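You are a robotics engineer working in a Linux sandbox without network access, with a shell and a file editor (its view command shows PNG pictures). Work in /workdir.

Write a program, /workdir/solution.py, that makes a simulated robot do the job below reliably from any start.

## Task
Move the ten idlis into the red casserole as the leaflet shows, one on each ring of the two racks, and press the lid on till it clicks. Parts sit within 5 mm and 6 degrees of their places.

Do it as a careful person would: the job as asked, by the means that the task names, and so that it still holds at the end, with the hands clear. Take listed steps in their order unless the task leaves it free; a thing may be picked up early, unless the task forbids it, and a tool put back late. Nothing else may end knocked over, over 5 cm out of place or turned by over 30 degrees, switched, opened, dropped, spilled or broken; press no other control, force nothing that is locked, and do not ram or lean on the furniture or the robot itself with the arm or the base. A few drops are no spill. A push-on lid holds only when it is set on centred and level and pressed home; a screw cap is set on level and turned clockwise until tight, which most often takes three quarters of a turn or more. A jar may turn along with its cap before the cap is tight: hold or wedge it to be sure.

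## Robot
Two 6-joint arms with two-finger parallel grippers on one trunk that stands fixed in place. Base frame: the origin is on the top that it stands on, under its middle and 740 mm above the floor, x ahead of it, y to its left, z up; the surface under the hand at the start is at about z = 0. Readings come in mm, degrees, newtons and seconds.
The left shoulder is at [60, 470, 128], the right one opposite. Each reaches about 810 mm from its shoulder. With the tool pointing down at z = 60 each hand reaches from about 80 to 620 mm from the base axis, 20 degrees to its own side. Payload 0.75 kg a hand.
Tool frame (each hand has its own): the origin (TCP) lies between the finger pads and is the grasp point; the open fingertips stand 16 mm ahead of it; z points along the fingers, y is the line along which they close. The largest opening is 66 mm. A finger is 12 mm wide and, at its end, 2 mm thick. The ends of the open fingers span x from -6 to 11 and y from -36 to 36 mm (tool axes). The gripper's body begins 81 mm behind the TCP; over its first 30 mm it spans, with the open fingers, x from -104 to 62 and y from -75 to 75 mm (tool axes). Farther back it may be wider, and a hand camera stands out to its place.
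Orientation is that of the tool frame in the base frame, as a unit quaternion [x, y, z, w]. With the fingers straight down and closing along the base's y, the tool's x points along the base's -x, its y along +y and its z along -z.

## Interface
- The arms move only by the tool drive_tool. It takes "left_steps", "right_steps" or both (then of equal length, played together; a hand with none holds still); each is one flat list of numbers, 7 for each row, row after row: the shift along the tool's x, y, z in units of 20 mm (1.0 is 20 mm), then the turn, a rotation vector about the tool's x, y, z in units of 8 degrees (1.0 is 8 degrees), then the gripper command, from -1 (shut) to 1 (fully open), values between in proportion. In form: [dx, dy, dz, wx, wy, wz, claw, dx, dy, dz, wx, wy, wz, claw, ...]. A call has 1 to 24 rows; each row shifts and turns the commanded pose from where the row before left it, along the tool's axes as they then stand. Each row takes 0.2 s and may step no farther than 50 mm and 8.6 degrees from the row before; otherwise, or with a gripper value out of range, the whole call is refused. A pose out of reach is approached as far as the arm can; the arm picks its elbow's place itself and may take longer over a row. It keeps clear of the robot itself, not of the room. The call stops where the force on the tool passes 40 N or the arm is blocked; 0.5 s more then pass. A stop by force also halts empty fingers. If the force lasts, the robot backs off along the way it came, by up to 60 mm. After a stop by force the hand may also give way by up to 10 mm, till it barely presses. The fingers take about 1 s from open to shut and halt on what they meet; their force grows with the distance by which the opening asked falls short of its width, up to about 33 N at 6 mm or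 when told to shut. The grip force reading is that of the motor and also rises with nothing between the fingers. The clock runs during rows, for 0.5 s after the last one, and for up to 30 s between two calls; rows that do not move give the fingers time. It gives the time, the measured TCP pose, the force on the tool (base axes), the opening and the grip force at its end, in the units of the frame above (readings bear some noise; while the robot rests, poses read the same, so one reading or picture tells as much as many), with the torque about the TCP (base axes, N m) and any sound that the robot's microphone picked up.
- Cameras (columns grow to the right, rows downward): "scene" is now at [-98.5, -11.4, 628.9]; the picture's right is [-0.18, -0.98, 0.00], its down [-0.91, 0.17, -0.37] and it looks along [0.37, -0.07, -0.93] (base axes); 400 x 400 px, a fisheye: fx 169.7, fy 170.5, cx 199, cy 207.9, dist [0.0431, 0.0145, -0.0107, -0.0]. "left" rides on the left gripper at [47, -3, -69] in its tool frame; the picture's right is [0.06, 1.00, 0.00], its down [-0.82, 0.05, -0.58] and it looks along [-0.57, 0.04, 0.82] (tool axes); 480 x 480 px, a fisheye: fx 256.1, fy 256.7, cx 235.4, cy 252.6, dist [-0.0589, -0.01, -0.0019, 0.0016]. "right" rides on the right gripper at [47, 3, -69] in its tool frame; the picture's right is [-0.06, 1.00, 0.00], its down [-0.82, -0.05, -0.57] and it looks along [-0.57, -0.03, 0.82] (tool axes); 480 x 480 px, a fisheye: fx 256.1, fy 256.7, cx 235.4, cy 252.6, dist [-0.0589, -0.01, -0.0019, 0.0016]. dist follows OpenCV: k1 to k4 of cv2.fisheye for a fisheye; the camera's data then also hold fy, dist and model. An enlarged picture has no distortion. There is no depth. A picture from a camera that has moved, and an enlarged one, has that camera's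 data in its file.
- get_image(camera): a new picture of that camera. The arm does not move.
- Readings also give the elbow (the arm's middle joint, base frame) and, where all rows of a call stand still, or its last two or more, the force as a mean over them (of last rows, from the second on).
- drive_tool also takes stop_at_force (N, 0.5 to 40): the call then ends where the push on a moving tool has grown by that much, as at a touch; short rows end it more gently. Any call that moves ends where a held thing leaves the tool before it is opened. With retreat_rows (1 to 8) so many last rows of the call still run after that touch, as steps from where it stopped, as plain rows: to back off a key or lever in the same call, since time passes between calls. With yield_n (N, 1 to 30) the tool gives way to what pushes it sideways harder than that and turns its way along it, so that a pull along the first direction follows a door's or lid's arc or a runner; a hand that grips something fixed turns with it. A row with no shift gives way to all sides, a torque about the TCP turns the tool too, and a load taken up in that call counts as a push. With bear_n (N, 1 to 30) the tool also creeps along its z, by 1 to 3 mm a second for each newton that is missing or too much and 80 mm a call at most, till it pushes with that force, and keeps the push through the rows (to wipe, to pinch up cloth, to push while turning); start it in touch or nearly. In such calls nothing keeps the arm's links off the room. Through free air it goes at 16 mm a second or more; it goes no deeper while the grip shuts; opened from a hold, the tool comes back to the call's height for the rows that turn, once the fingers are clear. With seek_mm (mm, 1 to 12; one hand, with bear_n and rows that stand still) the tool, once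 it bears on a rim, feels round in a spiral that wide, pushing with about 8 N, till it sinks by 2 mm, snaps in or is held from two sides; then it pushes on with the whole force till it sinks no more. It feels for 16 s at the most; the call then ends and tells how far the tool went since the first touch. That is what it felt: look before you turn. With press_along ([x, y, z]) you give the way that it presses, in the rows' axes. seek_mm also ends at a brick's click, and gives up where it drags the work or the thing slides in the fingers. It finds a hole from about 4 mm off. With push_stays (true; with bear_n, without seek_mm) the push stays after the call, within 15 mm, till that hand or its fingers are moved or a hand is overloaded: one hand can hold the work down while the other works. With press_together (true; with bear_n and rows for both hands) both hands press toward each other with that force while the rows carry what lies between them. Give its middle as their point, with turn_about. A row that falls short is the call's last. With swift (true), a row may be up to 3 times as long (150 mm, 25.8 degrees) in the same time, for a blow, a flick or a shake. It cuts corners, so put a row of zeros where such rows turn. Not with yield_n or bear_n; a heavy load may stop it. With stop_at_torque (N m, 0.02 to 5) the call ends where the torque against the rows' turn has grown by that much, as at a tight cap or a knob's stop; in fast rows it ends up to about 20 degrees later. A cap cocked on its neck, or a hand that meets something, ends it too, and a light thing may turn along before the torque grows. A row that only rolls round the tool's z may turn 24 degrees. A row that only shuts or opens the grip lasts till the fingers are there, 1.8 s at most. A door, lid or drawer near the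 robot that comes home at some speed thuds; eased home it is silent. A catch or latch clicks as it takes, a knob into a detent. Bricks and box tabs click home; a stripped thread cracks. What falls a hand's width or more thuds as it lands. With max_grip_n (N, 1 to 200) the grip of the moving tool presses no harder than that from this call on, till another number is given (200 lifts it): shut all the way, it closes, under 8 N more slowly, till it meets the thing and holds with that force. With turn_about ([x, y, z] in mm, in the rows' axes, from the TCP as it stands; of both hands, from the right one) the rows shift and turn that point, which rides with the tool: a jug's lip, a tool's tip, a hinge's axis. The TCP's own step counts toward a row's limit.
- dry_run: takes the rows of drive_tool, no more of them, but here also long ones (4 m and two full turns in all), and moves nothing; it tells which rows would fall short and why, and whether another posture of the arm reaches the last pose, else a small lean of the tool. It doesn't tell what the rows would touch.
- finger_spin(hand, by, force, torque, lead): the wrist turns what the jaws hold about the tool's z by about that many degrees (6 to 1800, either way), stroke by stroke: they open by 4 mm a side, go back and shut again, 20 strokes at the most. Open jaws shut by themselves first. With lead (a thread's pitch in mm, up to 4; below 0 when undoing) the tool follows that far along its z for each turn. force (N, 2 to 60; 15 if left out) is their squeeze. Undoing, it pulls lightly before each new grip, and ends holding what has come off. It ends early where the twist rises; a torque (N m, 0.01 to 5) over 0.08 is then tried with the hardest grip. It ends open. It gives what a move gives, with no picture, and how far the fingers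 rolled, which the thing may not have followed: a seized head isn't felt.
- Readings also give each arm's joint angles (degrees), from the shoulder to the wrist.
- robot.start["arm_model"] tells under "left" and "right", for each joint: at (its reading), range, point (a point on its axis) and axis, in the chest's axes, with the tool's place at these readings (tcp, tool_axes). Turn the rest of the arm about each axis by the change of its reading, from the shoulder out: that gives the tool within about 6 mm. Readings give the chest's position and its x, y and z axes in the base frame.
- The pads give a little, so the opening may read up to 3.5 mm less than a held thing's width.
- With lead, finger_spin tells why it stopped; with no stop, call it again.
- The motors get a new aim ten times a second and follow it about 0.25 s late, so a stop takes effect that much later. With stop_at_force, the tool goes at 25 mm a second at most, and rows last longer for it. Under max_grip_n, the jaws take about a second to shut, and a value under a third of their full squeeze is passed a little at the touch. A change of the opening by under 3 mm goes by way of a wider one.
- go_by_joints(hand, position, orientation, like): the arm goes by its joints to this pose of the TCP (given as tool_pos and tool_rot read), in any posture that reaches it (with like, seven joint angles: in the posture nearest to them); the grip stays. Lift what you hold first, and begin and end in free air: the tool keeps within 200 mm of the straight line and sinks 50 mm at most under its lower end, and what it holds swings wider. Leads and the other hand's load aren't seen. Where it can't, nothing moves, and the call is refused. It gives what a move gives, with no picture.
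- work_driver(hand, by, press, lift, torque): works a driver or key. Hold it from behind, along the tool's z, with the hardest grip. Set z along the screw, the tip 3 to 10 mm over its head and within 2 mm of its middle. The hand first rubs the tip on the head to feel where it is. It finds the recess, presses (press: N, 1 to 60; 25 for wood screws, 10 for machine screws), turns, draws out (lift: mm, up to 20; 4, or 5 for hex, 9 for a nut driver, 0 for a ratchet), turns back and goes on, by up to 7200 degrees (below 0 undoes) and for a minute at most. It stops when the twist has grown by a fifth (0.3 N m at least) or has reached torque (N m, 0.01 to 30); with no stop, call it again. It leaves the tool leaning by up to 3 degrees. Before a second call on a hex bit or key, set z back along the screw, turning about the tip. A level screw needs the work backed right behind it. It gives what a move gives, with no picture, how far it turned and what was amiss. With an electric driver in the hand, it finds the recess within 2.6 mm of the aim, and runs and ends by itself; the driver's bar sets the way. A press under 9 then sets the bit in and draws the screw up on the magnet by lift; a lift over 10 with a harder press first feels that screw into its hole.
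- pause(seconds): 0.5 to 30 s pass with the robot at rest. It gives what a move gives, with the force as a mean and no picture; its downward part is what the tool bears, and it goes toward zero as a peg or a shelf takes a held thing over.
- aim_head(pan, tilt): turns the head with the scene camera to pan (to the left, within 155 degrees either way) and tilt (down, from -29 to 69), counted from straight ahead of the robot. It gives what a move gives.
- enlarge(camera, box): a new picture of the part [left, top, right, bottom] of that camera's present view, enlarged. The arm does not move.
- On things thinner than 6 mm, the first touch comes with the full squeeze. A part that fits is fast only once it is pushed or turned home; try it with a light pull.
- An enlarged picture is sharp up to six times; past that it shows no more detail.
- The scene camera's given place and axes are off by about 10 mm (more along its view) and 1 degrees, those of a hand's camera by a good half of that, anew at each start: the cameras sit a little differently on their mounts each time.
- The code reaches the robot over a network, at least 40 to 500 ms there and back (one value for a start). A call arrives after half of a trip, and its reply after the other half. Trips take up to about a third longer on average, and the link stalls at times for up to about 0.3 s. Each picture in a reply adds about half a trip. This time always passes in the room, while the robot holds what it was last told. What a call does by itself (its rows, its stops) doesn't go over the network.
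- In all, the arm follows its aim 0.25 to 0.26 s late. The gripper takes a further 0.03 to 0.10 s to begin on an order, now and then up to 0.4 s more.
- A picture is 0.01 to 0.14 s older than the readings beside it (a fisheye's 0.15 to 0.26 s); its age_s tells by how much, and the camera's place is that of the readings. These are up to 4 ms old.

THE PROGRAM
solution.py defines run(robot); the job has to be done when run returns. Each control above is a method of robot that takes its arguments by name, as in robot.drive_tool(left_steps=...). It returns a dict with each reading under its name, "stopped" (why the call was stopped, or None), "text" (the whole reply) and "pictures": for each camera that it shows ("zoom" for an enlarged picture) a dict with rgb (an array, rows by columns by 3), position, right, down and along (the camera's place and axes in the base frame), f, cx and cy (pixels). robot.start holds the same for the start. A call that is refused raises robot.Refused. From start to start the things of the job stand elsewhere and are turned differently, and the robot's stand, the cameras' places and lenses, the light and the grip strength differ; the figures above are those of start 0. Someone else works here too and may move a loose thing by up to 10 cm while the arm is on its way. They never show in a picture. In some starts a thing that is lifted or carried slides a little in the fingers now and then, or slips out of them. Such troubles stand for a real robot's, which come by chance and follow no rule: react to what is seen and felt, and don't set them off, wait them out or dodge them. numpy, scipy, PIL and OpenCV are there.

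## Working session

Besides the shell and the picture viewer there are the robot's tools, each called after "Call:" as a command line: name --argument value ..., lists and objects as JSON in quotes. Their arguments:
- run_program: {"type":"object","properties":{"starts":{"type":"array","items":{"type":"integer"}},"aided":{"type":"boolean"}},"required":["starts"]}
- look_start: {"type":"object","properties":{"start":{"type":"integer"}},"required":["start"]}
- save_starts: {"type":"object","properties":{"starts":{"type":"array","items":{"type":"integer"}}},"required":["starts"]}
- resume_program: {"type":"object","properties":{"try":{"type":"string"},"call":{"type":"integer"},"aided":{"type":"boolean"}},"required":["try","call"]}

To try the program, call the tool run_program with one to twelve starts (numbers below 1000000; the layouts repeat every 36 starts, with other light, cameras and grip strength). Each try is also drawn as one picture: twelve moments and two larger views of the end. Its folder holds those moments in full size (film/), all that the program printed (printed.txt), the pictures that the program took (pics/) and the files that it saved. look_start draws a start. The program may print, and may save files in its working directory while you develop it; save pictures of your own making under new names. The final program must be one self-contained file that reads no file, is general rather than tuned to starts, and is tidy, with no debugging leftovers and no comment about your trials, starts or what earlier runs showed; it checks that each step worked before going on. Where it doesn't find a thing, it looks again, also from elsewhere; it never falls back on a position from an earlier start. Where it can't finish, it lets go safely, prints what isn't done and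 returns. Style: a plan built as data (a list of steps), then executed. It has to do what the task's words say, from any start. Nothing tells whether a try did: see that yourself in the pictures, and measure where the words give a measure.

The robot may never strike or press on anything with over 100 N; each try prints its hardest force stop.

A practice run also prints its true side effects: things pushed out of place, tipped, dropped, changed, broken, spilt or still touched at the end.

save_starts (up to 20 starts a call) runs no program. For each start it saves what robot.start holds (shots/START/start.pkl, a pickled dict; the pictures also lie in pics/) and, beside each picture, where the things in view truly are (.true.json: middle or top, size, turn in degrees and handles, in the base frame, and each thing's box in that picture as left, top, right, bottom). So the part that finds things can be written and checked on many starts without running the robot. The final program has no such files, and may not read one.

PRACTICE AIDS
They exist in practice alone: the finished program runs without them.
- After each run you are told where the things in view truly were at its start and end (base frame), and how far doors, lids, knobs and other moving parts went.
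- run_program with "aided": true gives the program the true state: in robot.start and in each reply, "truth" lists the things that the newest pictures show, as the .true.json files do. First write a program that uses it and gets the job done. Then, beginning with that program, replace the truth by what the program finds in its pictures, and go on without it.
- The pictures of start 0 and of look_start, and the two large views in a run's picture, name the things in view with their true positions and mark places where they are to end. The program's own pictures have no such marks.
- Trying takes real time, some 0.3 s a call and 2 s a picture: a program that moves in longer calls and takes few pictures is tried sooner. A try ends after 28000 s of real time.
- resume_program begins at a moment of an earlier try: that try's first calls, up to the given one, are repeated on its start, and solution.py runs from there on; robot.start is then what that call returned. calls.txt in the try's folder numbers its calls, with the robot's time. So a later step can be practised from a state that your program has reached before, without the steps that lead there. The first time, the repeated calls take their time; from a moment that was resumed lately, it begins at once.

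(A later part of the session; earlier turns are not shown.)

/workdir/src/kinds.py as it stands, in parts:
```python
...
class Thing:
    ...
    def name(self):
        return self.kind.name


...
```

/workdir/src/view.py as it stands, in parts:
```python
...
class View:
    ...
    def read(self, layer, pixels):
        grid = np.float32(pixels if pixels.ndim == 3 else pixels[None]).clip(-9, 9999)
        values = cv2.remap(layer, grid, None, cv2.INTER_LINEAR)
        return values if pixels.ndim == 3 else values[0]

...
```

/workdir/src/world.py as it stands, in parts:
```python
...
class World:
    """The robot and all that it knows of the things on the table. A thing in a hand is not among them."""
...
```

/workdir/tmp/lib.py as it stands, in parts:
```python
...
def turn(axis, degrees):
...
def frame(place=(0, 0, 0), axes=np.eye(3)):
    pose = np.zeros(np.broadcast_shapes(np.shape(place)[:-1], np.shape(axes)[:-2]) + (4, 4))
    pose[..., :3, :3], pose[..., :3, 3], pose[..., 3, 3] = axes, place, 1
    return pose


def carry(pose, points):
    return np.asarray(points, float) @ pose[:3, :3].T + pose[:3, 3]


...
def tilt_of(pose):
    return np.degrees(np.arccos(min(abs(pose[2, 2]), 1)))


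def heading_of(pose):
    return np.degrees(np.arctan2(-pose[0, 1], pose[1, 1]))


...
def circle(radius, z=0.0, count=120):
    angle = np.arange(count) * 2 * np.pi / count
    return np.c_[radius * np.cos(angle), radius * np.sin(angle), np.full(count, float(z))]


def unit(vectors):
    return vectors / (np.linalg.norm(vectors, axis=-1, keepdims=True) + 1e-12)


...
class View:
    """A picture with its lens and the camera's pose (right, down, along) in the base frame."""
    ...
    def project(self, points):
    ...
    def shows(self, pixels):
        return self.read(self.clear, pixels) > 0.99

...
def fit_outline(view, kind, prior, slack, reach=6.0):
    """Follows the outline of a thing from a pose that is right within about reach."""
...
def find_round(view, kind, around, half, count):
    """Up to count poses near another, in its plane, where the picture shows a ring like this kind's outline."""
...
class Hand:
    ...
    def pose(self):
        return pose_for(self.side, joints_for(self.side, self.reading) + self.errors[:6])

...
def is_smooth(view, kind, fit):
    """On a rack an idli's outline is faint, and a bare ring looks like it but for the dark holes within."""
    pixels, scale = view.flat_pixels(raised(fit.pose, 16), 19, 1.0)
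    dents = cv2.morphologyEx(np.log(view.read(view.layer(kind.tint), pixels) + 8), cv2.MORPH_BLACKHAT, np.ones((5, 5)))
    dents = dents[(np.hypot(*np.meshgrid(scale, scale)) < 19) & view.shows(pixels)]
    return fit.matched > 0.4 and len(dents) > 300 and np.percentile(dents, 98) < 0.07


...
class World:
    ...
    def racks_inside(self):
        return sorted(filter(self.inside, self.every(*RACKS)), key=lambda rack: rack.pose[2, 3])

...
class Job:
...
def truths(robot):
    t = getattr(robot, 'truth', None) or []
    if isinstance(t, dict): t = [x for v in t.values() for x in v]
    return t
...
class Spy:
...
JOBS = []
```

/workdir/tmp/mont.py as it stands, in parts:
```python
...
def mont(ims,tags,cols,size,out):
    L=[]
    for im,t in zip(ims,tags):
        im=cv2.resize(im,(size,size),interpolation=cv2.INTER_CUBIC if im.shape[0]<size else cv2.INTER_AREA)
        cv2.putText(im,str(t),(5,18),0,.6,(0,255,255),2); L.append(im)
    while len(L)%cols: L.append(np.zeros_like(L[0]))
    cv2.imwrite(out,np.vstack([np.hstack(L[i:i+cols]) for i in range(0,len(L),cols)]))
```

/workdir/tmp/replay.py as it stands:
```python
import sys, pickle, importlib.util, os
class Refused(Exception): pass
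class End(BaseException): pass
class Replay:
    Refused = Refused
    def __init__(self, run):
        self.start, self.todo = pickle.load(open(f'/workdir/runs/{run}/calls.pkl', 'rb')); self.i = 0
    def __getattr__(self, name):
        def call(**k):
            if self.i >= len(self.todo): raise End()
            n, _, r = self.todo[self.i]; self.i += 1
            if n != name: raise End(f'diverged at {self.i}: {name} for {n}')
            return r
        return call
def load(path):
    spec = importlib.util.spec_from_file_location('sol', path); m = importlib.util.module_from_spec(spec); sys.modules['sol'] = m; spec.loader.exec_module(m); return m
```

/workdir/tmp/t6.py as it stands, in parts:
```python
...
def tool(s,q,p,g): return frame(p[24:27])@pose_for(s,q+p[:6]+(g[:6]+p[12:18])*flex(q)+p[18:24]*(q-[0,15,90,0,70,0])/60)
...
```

```bash
cd /workdir/runs && for s in 0 2 20 6 27; do echo "== $s"; n=$(grep -n "TROUBLE" 019_start$s/log.txt | head -1 | cut -d: -f1); sed -n "$((n-9)),$((n+9))p" 019_start$s/log.txt | cut -c1-170; done
```

```text
== 0
359    ring 90 [2, 3, 4] [-0.8  0.3  0.6  0.3  0.1  0. ] off [ 1.  -1.7  0.6]
360    settle right 100.83 [0.8 1.6 1.9]
361    settle right 100.83 [-0.6 -0.5  0.4]
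362    settle right 79.83 [-0.4  0.  -0.2]
363    final right 73.83 [-0.1 -0.1 -0.1]
364    opened [ 0.2  0.2 -0.3]
366    ring 60 [3, 4] [ 0.2 -0.1 -0.1 -0.1 -0.1 -0. ] off [ 1.1 -1.8  0.5]
366    found [1.5]
366 tier large rack [3, 4] 1 [1.5 2.  0.2]
366 TROUBLE the idli is not to be seen where it was put
372 survey {'small rack': 1, 'idli': 10, 'large rack': 1, 'casserole': 1, 'lid': 1, 'steamer plate': 2} 2 0
374    saw casserole 0.89 1.00 [ 307.8 -174.1    1.1] off [ 0.9 -2.   0.3]
374    ring 60 [3, 4] [ 0.3 -0.3 -0.6 -0.2 -0.1 -0. ] off [ 1.4 -2.  -0. ]
374    found [1.9 1.3 2.3]
374 tier large rack [3, 4] 3 [1.5 2.  0.2]
374 STEP lay idli 4 of 5 on the large rack t=657
377    saw idli 1.00 0.89 [465.4 409.3  -0.3] off [ 4.2 -4.7 -0.1]
378    settle left 46.70 [ 0.2  0.1 -0.1]
379    follow idli 1.00 0.86 [-0.2 -0.3 -0.9  0.2 -0.1 -0. ]
== 2
325    ring 66 [2, 3] [-0.4  0.5  0.1  0.2 -0.3 -0.2] off [ 0.3 -1.5  0.1]
326    settle right 98.04 [1.2 0.4 0.8]
327    settle right 77.04 [1.2 0.6 0.3]
328    settle right 77.04 [-0.1 -0.5  0.2]
329    final right 71.04 [-0.4 -0.1  1.1]
330    opened [-0.   0.  -1.4]
332    ring 36 [3] [ 0.1  0.   0.  -0.1  0.   0.2] off [ 0.4 -1.4  0.1]
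332    found [2.9]
332 tier large rack [3] 1 [2.9 0.4]
332 TROUBLE the idli is not to be seen where it was put
338 survey {'small rack': 1, 'idli': 10, 'large rack': 1, 'casserole': 1, 'lid': 1, 'steamer plate': 2} 3 0
340    saw casserole 0.69 1.00 [ 350.6 -152.1    0.2] off [ 0.7 -2.1  0. ]
340    ring 90 [0, 3, 4] [ 0.4 -0.7 -0.6  0.3  0.2 -0.1] off [ 0.8 -2.2 -0.5]
340    found [2.8 3.2]
340 tier large rack [0, 3, 4] 2 [2.9 0.4]
340 STEP lay idli 3 of 5 on the large rack t=598
343    saw idli 1.00 0.92 [446.9 385.   -0.1] off [ 1.9 -1.9 -0. ]
344    settle left 46.75 [-0.3  0.6  0.8]
345    follow idli 1.00 0.94 [-0.2 -0.2 -0.2 -0.1 -0.2 -0. ]
== 20
 83    final right 36.50 [-1.1 -0.6 -0.1]
 84    opened [-0.3  0.3 -0.7]
 86    ring 62 [0, 2] [ 0.1 -0.1  0.5  0.  -0.1  0. ] off [2.  2.  0.8]
 86    found [1.7]
 86 tier small rack [0, 2] 1 [1.7]
 86 LAID 1.68 off [1.1 1.3 1. ] off [2.  2.  0.8]
 86 STEP lay idli 2 of 5 on the small rack t=146
 89    glance 0.67 0.14
 91    saw idli 0.61 0.95 [333.   50.1   5.5] off [-0.7  3.1  0.1]
 91 TROUBLE the idli is not where it was
 98 survey {'small rack': 1, 'idli': 10, 'casserole': 1, 'lid': 1, 'large rack': 1, 'steamer plate': 2} 9 0
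100    saw casserole 0.72 1.00 [ 262.6 -150.4    0.8] off [1.6 1.7 0.2]
100    ring 120 [0, 2, 3, 4] [ 0.3 -0.6 -0.4 -0.   0.  -0.1] off [2.3 1.5 0.3]
100    found [2.]
100 tier small rack [0, 2, 3, 4] 1 [1.7]
100 STEP lay idli 2 of 5 on the small rack t=174
102    glance 1.00 0.31
104    saw idli 1.00 0.94 [333.5  50.8   5.7] off [-0.5  4.   0.2]
105    settle right 56.94 [ 1.8  1.6 -0.4]
== 6
264 tier large rack [0, 2] 1 [1.2]
264 LAID 1.23 off [-3.7  1.1 -1.9] off [-3.7  1.4 -1.8]
264 STEP lay idli 2 of 5 on the large rack t=454
266    glance 0.97 0.17
268    saw idli 1.00 0.96 [ 433.3 -208.8    0.3] off [-3.6  1.3  0.1]
269    settle right 46.84 [-0.6  0.5  0.3]
270    follow idli 1.00 0.00 [0. 0. 0. 0. 0. 0.]
272    glance 0.96 0.15
273    saw idli 1.00 0.99 [ 487.4 -192.3    1.8] off [-3.4  1.   0.4]
273 TROUBLE the idli is not where it was
279 survey {'small rack': 1, 'idli': 10, 'large rack': 1, 'casserole': 1, 'lid': 1, 'steamer plate': 2} 4 0
281    saw casserole 0.86 1.00 [ 220.8 -150.9   -1.3] off [-4.3  1.  -0.3]
281    ring 122 [0, 2, 3, 4] [-0.1  0.6 -0.3 -0.2 -0.1  0. ] off [-3.9  1.6 -2. ]
281    found [1.6]
281 tier large rack [0, 2, 3, 4] 1 [1.2]
281 STEP lay idli 2 of 5 on the large rack t=477
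283    glance 0.97 0.07
285    saw idli 1.00 0.94 [ 488.7 -192.3    0.5] off [-3.1  0.8  0.1]
286    settle right 46.88 [-0.9  1.1  0.5]
== 27
414    follow idli 0.68 0.69 [ 0.3 -0.6 -0.7  1.5  0.5 -0. ]
414 hold 51.20 [ 4.1 -0.3  6.2] off [ 0.3  0.3 -0.1]
414    ring 57 [3, 4] [-0.8 -0.4  0.9 -0.1 -0.  -0. ] off [ 1.1 -0.4 -0.7]
415    settle right 97.93 [ 0.9 -1.6  1.4]
416    settle right 97.93 [ 1.  -1.  -0.4]
417    settle right 76.93 [-0.   0.9 -2. ]
418    settle right 76.93 [-1.  -0.9 -0.5]
419    settle right 76.93 [-1.2 -0.3 -0.1]
420    settle right 76.93 [2.  2.  1.4]
420 TROUBLE the right hand does not come to rest at its place
426 survey {'small rack': 1, 'idli': 8, 'large rack': 1, 'casserole': 1, 'lid': 1, 'steamer plate': 2} 0 0
429    settle right 31.44 [-0.1 -1.   0.5]
430    final right 21.44 [ 0.4 -0.8  1. ]
431    opened [-0.4  0.1 -0.7]
437 survey {'small rack': 1, 'idli': 9, 'large rack': 1, 'casserole': 1, 'lid': 1, 'steamer plate': 2} 1 0
439    saw casserole 0.76 1.00 [ 351.  -150.    -0.1] off [ 1.  0. -0.]
439    ring 62 [3, 4] [ 0.6  0.2 -0.9 -0.  -0.1 -0.1] off [ 1.6 -0.1 -1.6]
439    found [2.1 1.6 1.6]
439 tier large rack [3, 4] 3 [1.9 1.9 1.6]
```

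```bash
cd /workdir && python - <<'EOF'
import pickle,sys,cv2,numpy as np
sys.path.insert(0,'tmp'); from mont import mont
ims=[];lab=[]
for s,n in ((4,430),(4,441),(0,366),(2,332),(20,91),(14,0)):
    if not n: continue
    _,c=pickle.load(open(f'runs/019_start{s}/calls.pkl','rb'))
    p=list(c[n-1][2]['pictures'].values())[0]; ims.append(np.ascontiguousarray(np.uint8(p['rgb'])[...,::-1])); lab.append(f'{s}:{n}')
_,c=pickle.load(open(f'runs/019_start4/calls.pkl','rb'))
p=list(c[424][2]['pictures'].values())[0]; ims.append(np.ascontiguousarray(np.uint8(p['rgb'])[...,::-1])); lab.append('4:425')
mont(ims,lab,3,480,'tmp/a.png')
EOF
n=$(grep -n "TROUBLE" runs/019_start14/log.txt | head -1 | cut -d: -f1); sed -n "$((n-5)),$((n+1))p" runs/019_start14/log.txt | cut -c1-170;  n=$(grep -n "TROUBLE" runs/019_start14/log.txt | sed -n 2p | cut -d: -f1); sed -n "$((n-12)),$((n+40))p" runs/019_start14/log.txt | grep -v settle| cut -c1-200
```

```text
187    settle left 31.32 [-0.9 -0.6 -0.4]
188    final left 21.32 [-0.   0.3 -1.4]
189    opened [-0.5  0.7 -2.9]
194    glance 0.56 0.45
196    saw idli 1.00 0.96 [116.  -54.9  -1.7] off [ 1.5  7.1 -0.4]
196 TROUBLE the idli is not where it was
202 survey {'small rack': 1, 'idli': 10, 'casserole': 1, 'lid': 1, 'large rack': 1, 'steamer plate': 2} 6 1
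227    saw casserole 0.78 0.98 [ 348.6 -150.9   -0.9] off [-1.5 -0.9 -0.2]
227    ring 8 [] [-0.3  0.5 -0.4 -0.1 -0.1 -0.9] off [-1.7 -0.2 -1.7]
227    pentagon [1.4 1.  0. ] 0.09
227    found [1.2 1.1 0.9 1.9 1.2]
227 tier small rack [] 5 [1.  2.1 2.9 1.5 2.8]
230    rack 145 [0, 1, 2, 3, 4] [ 644.8 -579.8   -1. ] 0.42 off [-2.3 -2.8 -1.5]
232    follow large rack 123 [0, 1, 2, 3, 4] [ 0.5 -0.1  0.5  0.  -0.1 -0. ]
235    final right 25.58 [-1.5 -0.6 -2.9]
236 grasp large rack right 14.70 9.57
238 TROUBLE the large rack has slipped out of the right hand
240 ODD drive_tool stopped in row 1 (right hand): the held thing left the tool; the commanded pose is now the measured one []
240 TROUBLE the right arm was held up (stopped in row 1 (right hand): the held thing left the tool; the commanded pose is now the measured one)
248 survey {'small rack': 1, 'idli': 10, 'casserole': 1, 'lid': 1, 'large rack': 1, 'steamer plate': 2} 5 0
250    saw casserole 0.78 0.98 [ 348.9 -150.5   -0.6] off [-1.2 -0.5 -0.1]
250    ring 7 [] [-1.5 -0.9  0.1 -0.1 -0.  -0.2] off [-1.1 -0.1 -1.1]
250    pentagon [-0.  -0.1  0. ] -0.04
250    found [1.1 1.2 1.  1.9 1.3]
250 tier small rack [] 5 [1.  2.1 2.9 1.5 2.8]
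250 STEP set the large rack on the casserole's ledge t=416
252    saw casserole 0.81 0.98 [ 348.4 -150.7   -0.7] off [-1.6 -0.7 -0.2]
252    ring 8 [] [-1.5 -0.3 -0.9 -0.1 -0.1 -0.7] off [-1.6  0.2 -2.1]
252    pentagon [0.1 0.1 0. ] 0.01
252    found [1.3 1.  1.9 0.9 1.2]
252 tier small rack [] 5 [1.  2.1 2.9 1.5 2.8]
256    rack 145 [0, 1, 2, 3, 4] [ 643.7 -580.3   -0.6] 0.43 off [-2.5 -3.4 -1.1]
258    follow large rack 124 [0, 1, 2, 3, 4] [-0.8 -0.2 -0.2  0.   0.  -0. ]
260    final right 25.99 [-1.1  1.1 -3. ]
261 grasp large rack right 14.80 9.67
263    follow large rack 72 [0, 2, 3, 4] [ 0.2  0.9 -0.1  0.  -0.  -0. ]
263 hold 14.80 [ 2.  -0.   5.2] off [-2.8 -2.7 -0.1]
266    glance 0.67 0.10
268    follow large rack 72 [0, 2, 3, 4] [ 0. -0. -0. -0.  0. -0.]
268 hold 14.80 [ 2.  -0.   5.2] off [-1.8 -0.9 -0.5]
274    final right 70.76 [-1.  -0.1  0.5]
275    opened [ 0.5 -0.2 -0.1]
277    rack 150 [0, 1, 2, 3, 4] [ 348.1 -149.7   46.4] 0.36 off [-1.   0.3 -0.1]
277 SEATED large rack [-0.3  1.   0.5  0.2 -0.3  0.2] True
277 STEP lay idli 1 of 5 on the large rack t=459
280    glance 1.00 0.04
282    saw idli 1.00 0.96 [518.5  63.2  -0.4] off [ 0.4 -1.6 -0.1]
285    follow idli 1.00 0.99 [-0.2  0.1 -0.2 -0.5 -0.2  0. ]
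```

View /workdir/tmp/a.png

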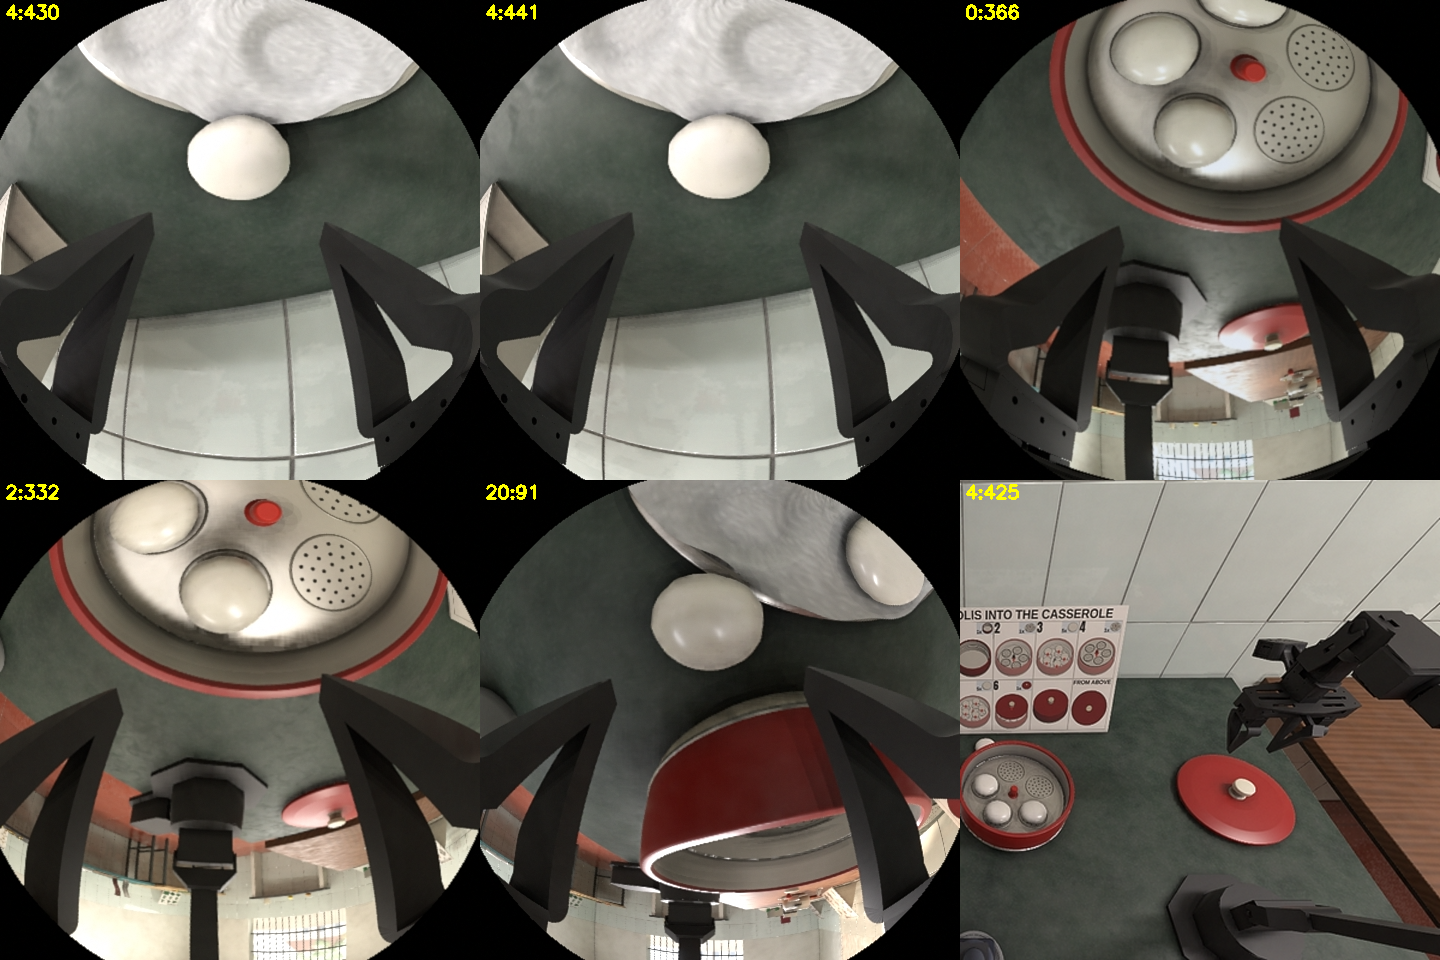

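```bash
cd /workdir && cat > tmp/ev.py <<'EOF'
import sys,pickle,glob,numpy as np,re
np.set_printoptions(precision=1,suppress=True,linewidth=200)
for run in sys.argv[1:]:
  for f in sorted(glob.glob(f'/workdir/runs/{run}*/calls.pkl')):
    s,c=pickle.load(open(f,'rb')); best={}; lid=None
    for n,k,r in c:
        T=r.get('truth') or []
        if isinstance(T,dict): T=[x for v in T.values() for x in v]
        get=lambda w:[t for t in T if w in t['name']]
        for w in('small rack','large rack'):
            for t in get(w):
                p=np.array(t['centre']); a=np.radians(t['turn_deg' if 'turn_deg' in t else 'turn']+90+72*np.arange(5)); R=p[:2]+63*np.c_[np.cos(a),np.sin(a)]
                for i in get('idli'):
                    q=np.array(i['centre']); d=np.linalg.norm(R-q[:2],axis=1)
                    if d.min()<30 and abs(q[2]-p[2]-1)<14 and r.get('right_grip_width',66)>60: best.setdefault(w,{})[int(d.argmin())]=d.min()
                if get('casserole') and np.linalg.norm(p[:2]-get('casserole')[0]['centre'][:2])<30: best[w+'o']=np.linalg.norm(p[:2]-get('casserole')[0]['centre'][:2])
        if get('lid') and get('casserole'): lid=np.array(get('lid')[0]['centre'])-get('casserole')[0]['centre']
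    log=open(f.replace('calls.pkl','log.txt')).read()
    print(f.split('/')[-2],*[f"{np.array(sorted(best.get(w,{}).values()))} {best.get(w+'o',-1):.1f}" for w in('small rack','large rack')],'lid',lid,'snap' if 'snap' in log else 'NO SNAP','troubles',log.count('TROUBLE'))
EOF
python - <<'EOF'
import pickle
s,c=pickle.load(open('/workdir/runs/019_start0/calls.pkl','rb'))
print([r['truth'] for n,k,r in c if r.get('truth')][-1][:1] if isinstance(s['truth'],list) else {k:v[:1] for k,v in s['truth'].items()})
EOF
python tmp/ev.py 019
```

```text
[{'name': 'red casserole', 'centre': [307.0, -172.0, 45.0], 'size': [244.0, 244.0, 90.0], 'yaw': -87.0, 'tilt': 0, 'foot_top_z': [0.0, 90.0]}]Traceback (most recent call last):
  File "/workdir/tmp/ev.py", line 12, in <module>
    p=np.array(t['centre']); a=np.radians(t['turn_deg' if 'turn_deg' in t else 'turn']+90+72*np.arange(5)); R=p[:2]+63*np.c_[np.cos(a),np.sin(a)]
                                          ~^^^^^^^^^^^^^^^^^^^^^^^^^^^^^^^^^^^^^^^^^^^
KeyError: 'turn'
```

```bash
cd /workdir && sed -i "s/t\['turn_deg' if 'turn_deg' in t else 'turn'\]/t['yaw']/" tmp/ev.py && python tmp/ev.py 019; grep -h "LAID" runs/019_start*/log.txt | awk '{print $3}' | sort -n | awk '{a[NR]=$1} END{print NR,a[int(NR/2)],a[int(NR*0.9)],a[NR]}'
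cp tmp/lib.py tmp/lib019.py
cat > tmp/t21.py <<'EOF'
# records every hand view in which idlis are sought, with the truth shifted into the calibrated frame
from replay import *
os.chdir('rp')
S=load('/workdir/tmp/'+sys.argv[1]); np=S.np
S.LOG=lambda *a:None
for run in sys.argv[2:]:
    rob=Replay(run); spy=S.Spy(rob); out=[]
    f0=getattr(S,'_f0',S.find_things); S._f0=f0
    def ft(view,kind,around,half,count,slack,test=S.is_clear):
        r=f0(view,kind,around,half,count,slack,test)
        who=sys._getframe(1).f_code.co_name
        if who=='<listcomp>': who=sys._getframe(2).f_code.co_name
        if kind is S.IDLI and who in('take_in','look_over_rack'):
            w=S.JOBS[-1].world; T=S.truths(spy); rack=w.racks_inside()[-1] if who=='look_over_rack' else None
            off=np.zeros(3)
            if rack is not None:
                tr=[t for t in T if rack.name in t['name']]
                if tr: off=S.carry(rack.pose,[0,0,15.5])-tr[0]['centre']
            idl=[(np.array(t['centre'])+off,t['tilt']) for t in T if 'idli' in t['name']]
            out.append(dict(run=run,call=len(spy.calls),tag=who,rgb=np.uint8(view.rgb.clip(0,255).round()),clear=np.uint8(view.clear),pose=view.pose,focal=view.focal,middle=view.middle,lens=view.lens,around=around.copy(),half=half,idlis=idl,tool=view.tool,found=[f.pose for f in r]))
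        return r
    S.find_things=ft
    try: S.run(spy)
    except End as e: print('end',e)
    pickle.dump(out,open(f'/workdir/tmp/seek_{run}.pkl','wb')); print(run,len(out),len(spy.calls))
EOF
cd tmp && (python t21.py lib019.py 019_start0 019_start4 019_start20 019_start27 > o1.txt 2>&1 & python t21.py lib019.py 019_start2 019_start6 019_start12 019_start14 > o2.txt 2>&1; wait); grep -h "^019\|end" o1.txt o2.txt
```

```text
019_start0 [0.5 1.2 2.2 2.2 3. ] 1.0 [1.  1.2 1.7 2.  2.2] 1.4 lid [ 0.  0. 64.] snap troubles 1
019_start12 [0.5 1.  1.  2.  2.1] 0.0 [1.  1.4 1.5 1.7 2.8] 1.0 lid [ 0.  0. 64.] snap troubles 0
019_start14 [1.  1.5 2.2 2.2 3.1] 1.0 [1.4 1.5 1.6 1.8 2. ] 1.0 lid [ 0.  0. 65.] snap troubles 3
019_start2 [0.2 1.  1.5 1.6 1.8] 2.2 [0.5 1.  1.4 1.5 2.7] 1.0 lid [ 0.  0. 64.] snap troubles 1
019_start20 [1.2 1.2 1.4 1.5 1.5] 0.0 [0.6 1.3 1.5 2.2 2.3] 1.0 lid [ 0.  0. 64.] snap troubles 1
019_start27 [1.2 1.2 1.4 2.2 2.8] 1.0 [1.  1.1 2.2 2.2 2.5] 1.0 lid [ 0.  0. 64.] snap troubles 1
019_start4 [0.5 1.4 1.5 1.8 2.9] 1.0 [0.  0.  1.8] 2.0 lid [  19. -511.  -18.] NO SNAP troubles 4
019_start6 [0.8 1.1 1.6 2.  3.3] 1.4 [0.5 1.  1.4 1.8 2.3] 0.0 lid [ 0.  0. 64.] snap troubles 1
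79 1.32 2.78 4.19
019_start0 34 510
019_start4 33 473
019_start20 30 464
019_start27 33 549
019_start2 31 499
019_start6 31 456
019_start12 31 483
019_start14 33 512
```

```bash
cd /workdir/tmp && cat > seekdata.py <<'EOF'
from replay import *
import glob
S=load('/workdir/tmp/lib.py'); np=S.np; cv2=S.cv2; S.LOG=lambda *a:None
def data(pat='*'):
    for f in sorted(glob.glob(f'/workdir/tmp/seek_{pat}.pkl')):
        for d in pickle.load(open(f,'rb')):
            v=S.View.__new__(S.View); v.rgb=np.float32(d['rgb']); v.clear=np.float32(d['clear']); v.pose=d['pose']; v.focal=d['focal']; v.middle=d['middle']; v.lens=d['lens']; v.camera=None; v.tool=d['tool']
            d['view']=v; yield d
def slant(v,p): s=S.unit(p-v.eye); return np.degrees(np.arccos(-s[2]))
EOF
cat > t22.py <<'EOF'
from seekdata import *
np.set_printoptions(precision=2)
for d in data():
    v=d['view']; rack=d['tag']=='look_over_rack'
    for p,tilt in d['idlis']:
        if np.hypot(*(p-d['around'][:3,3])[:2])>(90 if rack else 25) or abs(p[2]-12-d['around'][2,3])>15: continue
        px=v.project(p+S.circle(27,0,24)); sh=v.shows(px).mean()
        if sh<0.9: continue
        if any(np.hypot(*(f[:2,3]-p[:2]))<12 for f in d['found']): continue
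        G=S.find_round(v,S.IDLI,d['around'],d['half'],11); e=[np.hypot(*(g[:2,3]-p[:2])) for g in G]
        f=S.fit_outline(v,S.IDLI,G[int(np.argmin(e))],S.FLAT if rack else S.UPRIGHT,reach=6.2)
        f2=S.fit_outline(v,S.IDLI,S.frame(p-[0,0,12]),S.FLAT if rack else S.UPRIGHT,reach=4)
        f3=S.fit_outline(v,S.IDLI,G[int(np.argmin(e))],S.ASKEW,reach=6.2)
        print(d['run'][9:],d['call'],'rack' if rack else 'table','tilt',tilt,'slant',round(slant(v,p)),'cand',int(np.argmin(e)),round(min(e),1),'| fit',round(f.matched,2),f.pose[:3,3]+[0,0,12]-p,S.is_smooth(v,S.IDLI,f),'| from truth',round(f2.matched,2),S.is_smooth(v,S.IDLI,f2),'| askew',round(f3.matched,2),S.carry(f3.pose,[0,0,12])-p,round(S.tilt_of(f3.pose)))
EOF
python t22.py
```

```text
0 366 rack tilt 0 slant 22 cand 1 13.4 | fit 0.26 [  6.02 -11.27   0.22] False | from truth 0.5 True | askew 0.36 [10.44 -0.77 23.09] 20
2 228 rack tilt 0 slant 11 cand 4 13.5 | fit 0.26 [-5.38  7.93  0.2 ] False | from truth 0.86 True | askew 0.32 [ 0.55 12.8  27.62] 5
2 332 rack tilt 0 slant 19 cand 5 33.3 | fit 0.25 [-22.44  24.31  -0.26] False | from truth 0.5 True | askew 0.22 [-22.4   25.75   2.23] 11
20 91 table tilt 9 slant 22 cand 0 1.7 | fit 0.76 [-0.11  2.79  0.17] True | from truth 0.75 True | askew 0.89 [-0.92  2.37  1.16] 8
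4 430 table tilt 9 slant 28 cand 0 4.1 | fit 0.67 [ 3.19 -3.53 -3.93] True | from truth 0.65 True | askew 0.97 [ 2.13 -3.28 -1.06] 8
4 441 table tilt 9 slant 28 cand 0 4.8 | fit 0.65 [ 3.09 -3.69 -3.63] True | from truth 0.67 True | askew 0.94 [ 2.2  -3.46 -0.78] 8
4 452 table tilt 9 slant 28 cand 0 4.0 | fit 0.67 [ 3.12 -3.74 -3.8 ] True | from truth 0.67 True | askew 0.99 [ 2.28 -3.52 -1.1 ] 8
4 463 table tilt 9 slant 28 cand 0 4.0 | fit 0.68 [ 3.46 -3.66 -3.9 ] True | from truth 0.69 True | askew 0.99 [ 2.33 -3.43 -1.01] 8
```

```bash
cd /workdir/tmp && cat > t23.py <<'EOF'
from replay import *
os.chdir('rp')
S=load('/workdir/tmp/'+sys.argv[1]); np=S.np
S.LOG=lambda *a:None
OUT=[]
p0=S.Job.put_in; l0=S.World.look_over_rack; g0=S.Job.let_go; c0=S.Job.check_hold; st={}
def true(spy,p):
    return min([(np.array(t['centre']),t['tilt']) for t in S.truths(spy) if 'idli' in t['name']],key=lambda x:np.linalg.norm(x[0]-p),default=(p*np.nan,0))
def check_hold(self,hand):
    v=c0(self,hand)
    if hand.held.kind is S.IDLI:
        p=S.carry(v.tool@hand.hold,[0,0,12]); t,tilt=true(self.robot,p); st['hold']=p-t; st['tilt']=tilt; st['hp']=S.carry(hand.hold,[0,0,12]); st['w']=hand.width
    return v
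def put_in(self,hand,place):
    st['place']=place if hand.held.kind is S.IDLI else None; st['idli']=hand.held
    return p0(self,hand,place)
def let_go(self,hand,h):
    st['tool']=hand.pose; st['pred']=S.carry(hand.pose@hand.hold,[0,0,12]); return g0(self,hand,h)
def lor(self,view,from_afar=False):
    r=l0(self,view,from_afar)
    if st.get('place') is not None and st['idli'] in r:
        rack=self.racks_inside()[-1]; R=S.turn('z',S.heading_of(st['tool'])); ring=S.carry(st['place'],[0,0,12]); seen=S.carry(st['idli'].pose,[0,0,12])
        ring2=min(S.carry(rack.pose,S.RINGS+[0,0,12]),key=lambda q:np.linalg.norm(q-ring))
        tr=[t for t in S.truths(self.head.robot) if rack.name in t['name']][0]; off=S.carry(rack.pose,[0,0,15.5])-tr['centre']
        t,_=true(self.head.robot,seen)
        OUT.append(np.r_[(st['pred']-ring)@R,(seen-st['pred'])@R,(ring2-ring)@R,(seen-off-t)@R,(st['hold']-off)@R,st['tilt'],S.tilt_of(st['tool']),st['hp'],st['w'],int(self.head.robot._r.name[9:])])
    st['place']=None
    return r
S.Job.put_in=put_in; S.World.look_over_rack=lor; S.Job.let_go=let_go; S.Job.check_hold=check_hold
for run in sys.argv[3:]:
    rob=Replay(run); rob.name=run; spy=S.Spy(rob)
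    try: S.run(spy)
    except End as e: print('end',e)
pickle.dump(OUT,open('/workdir/tmp/'+sys.argv[2],'wb'))
EOF
(python t23.py lib019.py pl1.pkl 019_start0 019_start4 019_start20 019_start27 > o1.txt 2>&1 & python t23.py lib019.py pl2.pkl 019_start2 019_start6 019_start12 019_start14 > o2.txt 2>&1; wait); grep -h "Error\|end" o1.txt o2.txt
python - <<'EOF'
import pickle,numpy as np
np.set_printoptions(precision=1,suppress=True,linewidth=200)
X=np.array(pickle.load(open('/workdir/tmp/pl1.pkl','rb'))+pickle.load(open('/workdir/tmp/pl2.pkl','rb')))
for i,n in enumerate(['pred-ring','seen-pred','ring2-ring','seen-true','hold-true']): print(n,np.nanmean(X[:,3*i:3*i+3],0),np.nanstd(X[:,3*i:3*i+3],0))
e=np.hypot(*(X[:,0:2]+X[:,3:5]-X[:,6:8]).T)
print(np.c_[e,X][np.argsort(-e)[:14]])
for s in np.unique(X[:,-1]): print(s,X[X[:,-1]==s][:,3:6].mean(0),X[X[:,-1]==s][:,3:6].std(0),X[X[:,-1]==s][:,12:15].mean(0))
EOF
```

```text
pred-ring [0.2 0.1 1.6] [0.6 0.8 0.8]
seen-pred [-0.2  0.1 -1.5] [1.4 0.4 0.8]
ring2-ring [-0. -0. -0.] [0.3 0.2 0.4]
seen-true [-0.1  0.   0.3] [0.5 0.6 0.3]
hold-true [ 0.3 -0.1  0.4] [1.2 0.8 1.5]
[[ 4.2 -0.8  2.1  1.  -4.   0.4 -1.3 -1.1  0.3 -0.2 -0.7 -0.3  0.2  1.9 -1.1 -2.5  5.  14.   7.4 -0.1 12.7 50.9  0. ]
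 [ 3.9 -0.7 -0.6  1.  -3.1 -0.  -0.9  0.1 -0.3 -0.2  0.2 -0.5  0.4  2.1 -0.9 -1.5  1.  12.3  4.2 -0.5  7.8 50.7  0. ]
 [ 3.9 -1.2  0.1  0.7 -2.   1.4 -0.3  0.  -0.7  0.2 -0.7  0.   0.2  1.6 -0.8 -1.3  7.  12.2  5.8 -0.2 11.7 52.3 12. ]
 [ 3.2 -0.7 -0.4  1.2 -2.3  0.2  0.3  0.2 -0.3  0.7 -1.4  0.4  1.1  0.  -0.  -1.4  3.  17.1  3.9 -0.7  6.5 52.1  2. ]
 [ 3.1 -0.4 -0.5  2.9  2.8 -0.4 -2.4 -0.7 -0.1  0.9 -0.2 -0.3 -0.1 -1.5 -0.6  2.6  2.  15.8  3.8 -0.1  5.2 52.2  6. ]
 [ 2.9  0.1 -0.5  1.8  2.1  0.9 -1.5 -0.6 -0.1  0.6  1.  -0.2  0.1 -0.9 -1.   2.   1.  16.3  4.6  0.1  7.  51.  14. ]
 [ 2.9  0.7 -1.   1.1 -3.3 -0.3 -1.1  0.1 -0.1 -0.1  0.3  0.   0.3  3.3 -1.1 -1.2  4.  10.5  5.3 -0.3  7.6 51.5  0. ]
 [ 2.8  0.3 -0.6  2.7  2.5 -0.4 -2.4  0.1 -0.6  0.4  0.7 -1.   0.5 -1.8  0.3  2.8  1.  16.2  3.4  0.1  5.1 51.4 14. ]
 [ 2.8  1.6  0.3  1.3  1.1  0.5 -1.1  0.  -0.  -0.   0.7 -0.2  0.4 -0.6 -0.8  1.9  1.  15.   4.1 -0.1  6.6 50.4 14. ]
 [ 2.6  0.1 -0.1  1.4  1.4  0.1 -1.7 -1.1  0.3  0.1  0.5  0.3 -0.2 -0.2 -0.7  0.5  1.  16.8  3.4  0.  11.1 50.4  6. ]
 [ 2.5 -0.3 -0.8  0.9 -1.7  0.  -0.7  0.4 -0.1 -0.4 -0.4  1.4  0.8  1.8 -0.3 -1.3  1.  16.   3.  -0.3  7.3 50.5 20. ]
 [ 2.5  0.3  1.3  1.5  1.7 -0.1 -2.4 -0.1 -0.1 -1.3  0.2  0.2  0.5 -1.2 -0.4  2.   3.  12.2  4.3 -0.2  5.  50.8 27. ]
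 [ 2.5  0.6 -0.9  1.1  1.5 -0.2 -1.4 -0.1  0.1 -0.3  0.6 -0.2  0.1  0.2  0.8  1.   5.  10.4  4.5  0.   6.8 51.4 12. ]
 [ 2.4  0.2  0.5  1.2  0.9  0.4 -1.6 -0.6 -0.8 -0.3  0.2  0.2 -0.1  0.2  2.   0.2  1.  13.8  3.6  0.1 10.4 52.2  6. ]]
0.0 [-2.1 -0.2 -1.3] [1.2 0.4 0.5] [ 1.2 -0.5 -0.7]
2.0 [-0.7  0.1 -1.3] [0.7 0.2 0.9] [ 0.6 -0.3 -0.2]
4.0 [-0.2  0.3 -0.9] [0.3 0.4 0.6] [ 0.3 -0.3  0.4]
6.0 [ 0.5  0.2 -1.6] [1.  0.3 0.5] [-0.1  0.6  0.7]
12.0 [-0.6  0.1 -1.3] [0.9 0.6 0.8] [ 0.8 -0.  -0. ]
14.0 [ 1.4  0.1 -1.9] [0.6 0.4 0.9] [-1.1 -0.6  1.8]
20.0 [-0.8  0.2 -1.8] [1.3 0.5 1.3] [1.  0.4 0. ]
27.0 [ 1.1 -0.1 -2. ] [0.5 0.3 0.5] [-0.8 -0.1  1.7]
```

```bash
cd /workdir/tmp && python - <<'EOF'
s=open('t23.py').read()
s=s.replace("def check_hold(self,hand):\n    v=c0(self,hand)","""f0=S.follow
def follow(view,kind,prior,slack):
    r=f0(view,kind,prior,slack); st['rise']=np.nan if r is None else (r-prior)[2,3]; return r
S.follow=follow
def check_hold(self,hand):
    v=c0(self,hand); st['r0']=st.get('r1'); st['r1']=st['rise']""").replace("st['w'],int(","st['w'],st['r0'],st['r1'],int(")
open('t23.py','w').write(s)
EOF
(python t23.py lib019.py pl1.pkl 019_start0 019_start4 019_start20 019_start27 > o1.txt 2>&1 & python t23.py lib019.py pl2.pkl 019_start2 019_start6 019_start12 019_start14 > o2.txt 2>&1; wait); grep -h "Error\|end" o1.txt o2.txt
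python - <<'EOF'
import pickle,numpy as np
np.set_printoptions(precision=2,suppress=True,linewidth=200)
X=np.array(pickle.load(open('/workdir/tmp/pl1.pkl','rb'))+pickle.load(open('/workdir/tmp/pl2.pkl','rb')))
X=X[np.isfinite(X).all(1)]; y=X[:,3]; r0,r1,w=X[:,-3],X[:,-2],X[:,-4]
print(len(X),'rise',r0.mean(),r0.std(),r1.mean(),r1.std(),np.percentile(r1,[0,5,95,100]))
for n,A in (('r1',np.c_[np.ones(len(X)),r1]),('r0,r1',np.c_[np.ones(len(X)),r0,r1]),('r1,w',np.c_[np.ones(len(X)),r1,w-51.5]),('+z',np.c_[np.ones(len(X)),r1,w-51.5,X[:,19]-8,X[:,16]-15])):
    k=np.linalg.lstsq(A,y,rcond=None)[0]; e=y-A@k
    print(n,k,y.std(),e.std(),'per start',np.array([e[X[:,-1]==s].mean() for s in np.unique(X[:,-1])]),'within',np.sqrt(np.mean([e[X[:,-1]==s].var() for s in np.unique(X[:,-1])])))
for s in (0,14,20,6): print(s); print(np.c_[y,r0,r1,w,X[:,15],X[:,19]][X[:,-1]==s].T)
EOF
```

```text
79 rise 0.5281651182706621 1.5019701396293759 0.47447966072285375 1.9007701521124443 [-7.24 -2.06  2.95  5.68]
r1 [ 0.01 -0.41] 1.412192441732398 1.1728658769392566 per start [-1.47 -0.34  0.09 -0.06 -0.01  0.83  0.15  0.94] within 0.9185436564657504
r0,r1 [ 0.13 -0.49 -0.11] 1.412192441732398 1.0748681220400702 per start [-1.21 -0.31  0.17 -0.61  0.13  0.81  0.33  0.8 ] within 0.8374788406957642
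r1,w [-0.   -0.41 -0.17] 1.412192441732398 1.1691344068400138 per start [-1.5  -0.31  0.08 -0.01  0.05  0.82  0.1   0.91] within 0.9154887258420473
+z [ 0.05 -0.56 -0.11 -0.38  0.2 ] 1.412192441732398 0.9100456271073237 per start [-0.99 -0.63 -0.1   0.29  0.28  0.53  0.16  0.46] within 0.7443093501204303
0
[[-3.96 -0.32 -3.24 -1.94 -3.26 -0.11 -1.78 -2.63 -3.08 -0.71 -1.91]
 [ 3.02 -0.86  2.75  1.53  1.32 -0.37  3.02  3.04  2.23 -0.03  2.92]
 [ 3.28 -1.    2.66  1.38  1.11 -0.67  3.06  3.01  1.99  0.1   1.62]
 [50.9  50.6  51.4  50.7  51.5  51.4  51.4  51.6  50.7  51.7  52.  ]
 [ 5.    2.    4.    4.    4.    3.    0.    1.    1.    1.    0.  ]
 [12.68  6.1   9.41  8.05  7.58  7.45  7.77  7.7   7.77  5.7   7.93]]
14
[[ 1.16  0.1   2.53  1.18  1.11  1.08  1.69  1.82  2.07  1.32]
 [-1.91  0.18 -0.84 -0.32 -0.1   0.08 -0.5  -1.32 -0.55 -1.06]
 [-1.89  0.15 -0.9  -0.86  0.25  0.25 -1.05 -1.61 -0.75 -7.24]
 [51.5  52.   51.4  52.   50.4  51.5  51.3  51.9  51.   50.4 ]
 [ 3.    1.    1.    0.    1.    1.    1.    3.    1.    1.  ]
 [ 6.49  8.21  5.06  6.48  6.57  8.7   6.95  6.93  7.04 14.69]]
20
[[-0.96 -0.41 -0.58 -2.55  1.17 -1.23 -1.73 -1.13 -1.92  1.73]
 [ 0.84  2.37  2.07  2.83  0.67  2.67  2.98  1.25  2.15  1.81]
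 [ 0.81  1.81  1.84  2.83  0.2   2.75  2.94  1.17  2.2   5.68]
 [50.8  50.7  51.8  50.5  51.3  51.9  50.5  51.9  51.1  50.6 ]
 [ 4.    2.    1.    1.    1.    1.    1.    3.    0.    7.  ]
 [ 6.61 12.09  7.77  6.93  5.55  6.9   7.32  7.04  6.82  0.41]]
6
[[ 0.22 -0.89  2.77  0.38  0.48  0.57 -0.69  0.94  1.38 -0.08]
 [-3.48 -2.8  -1.95  0.69 -0.94 -2.28  0.14 -2.77 -1.59 -1.99]
 [-0.1   2.17 -1.82  0.62 -1.19 -4.05  0.45 -1.14 -4.64 -3.64]
 [50.6  51.9  52.2  52.   52.   51.7  51.9  52.2  50.4  51.9 ]
 [ 2.    1.    2.    1.    2.    1.    2.    1.    1.    4.  ]
 [ 8.67  9.64  5.16  6.29  7.1  13.11  7.67 10.41 11.12 10.37]]
```

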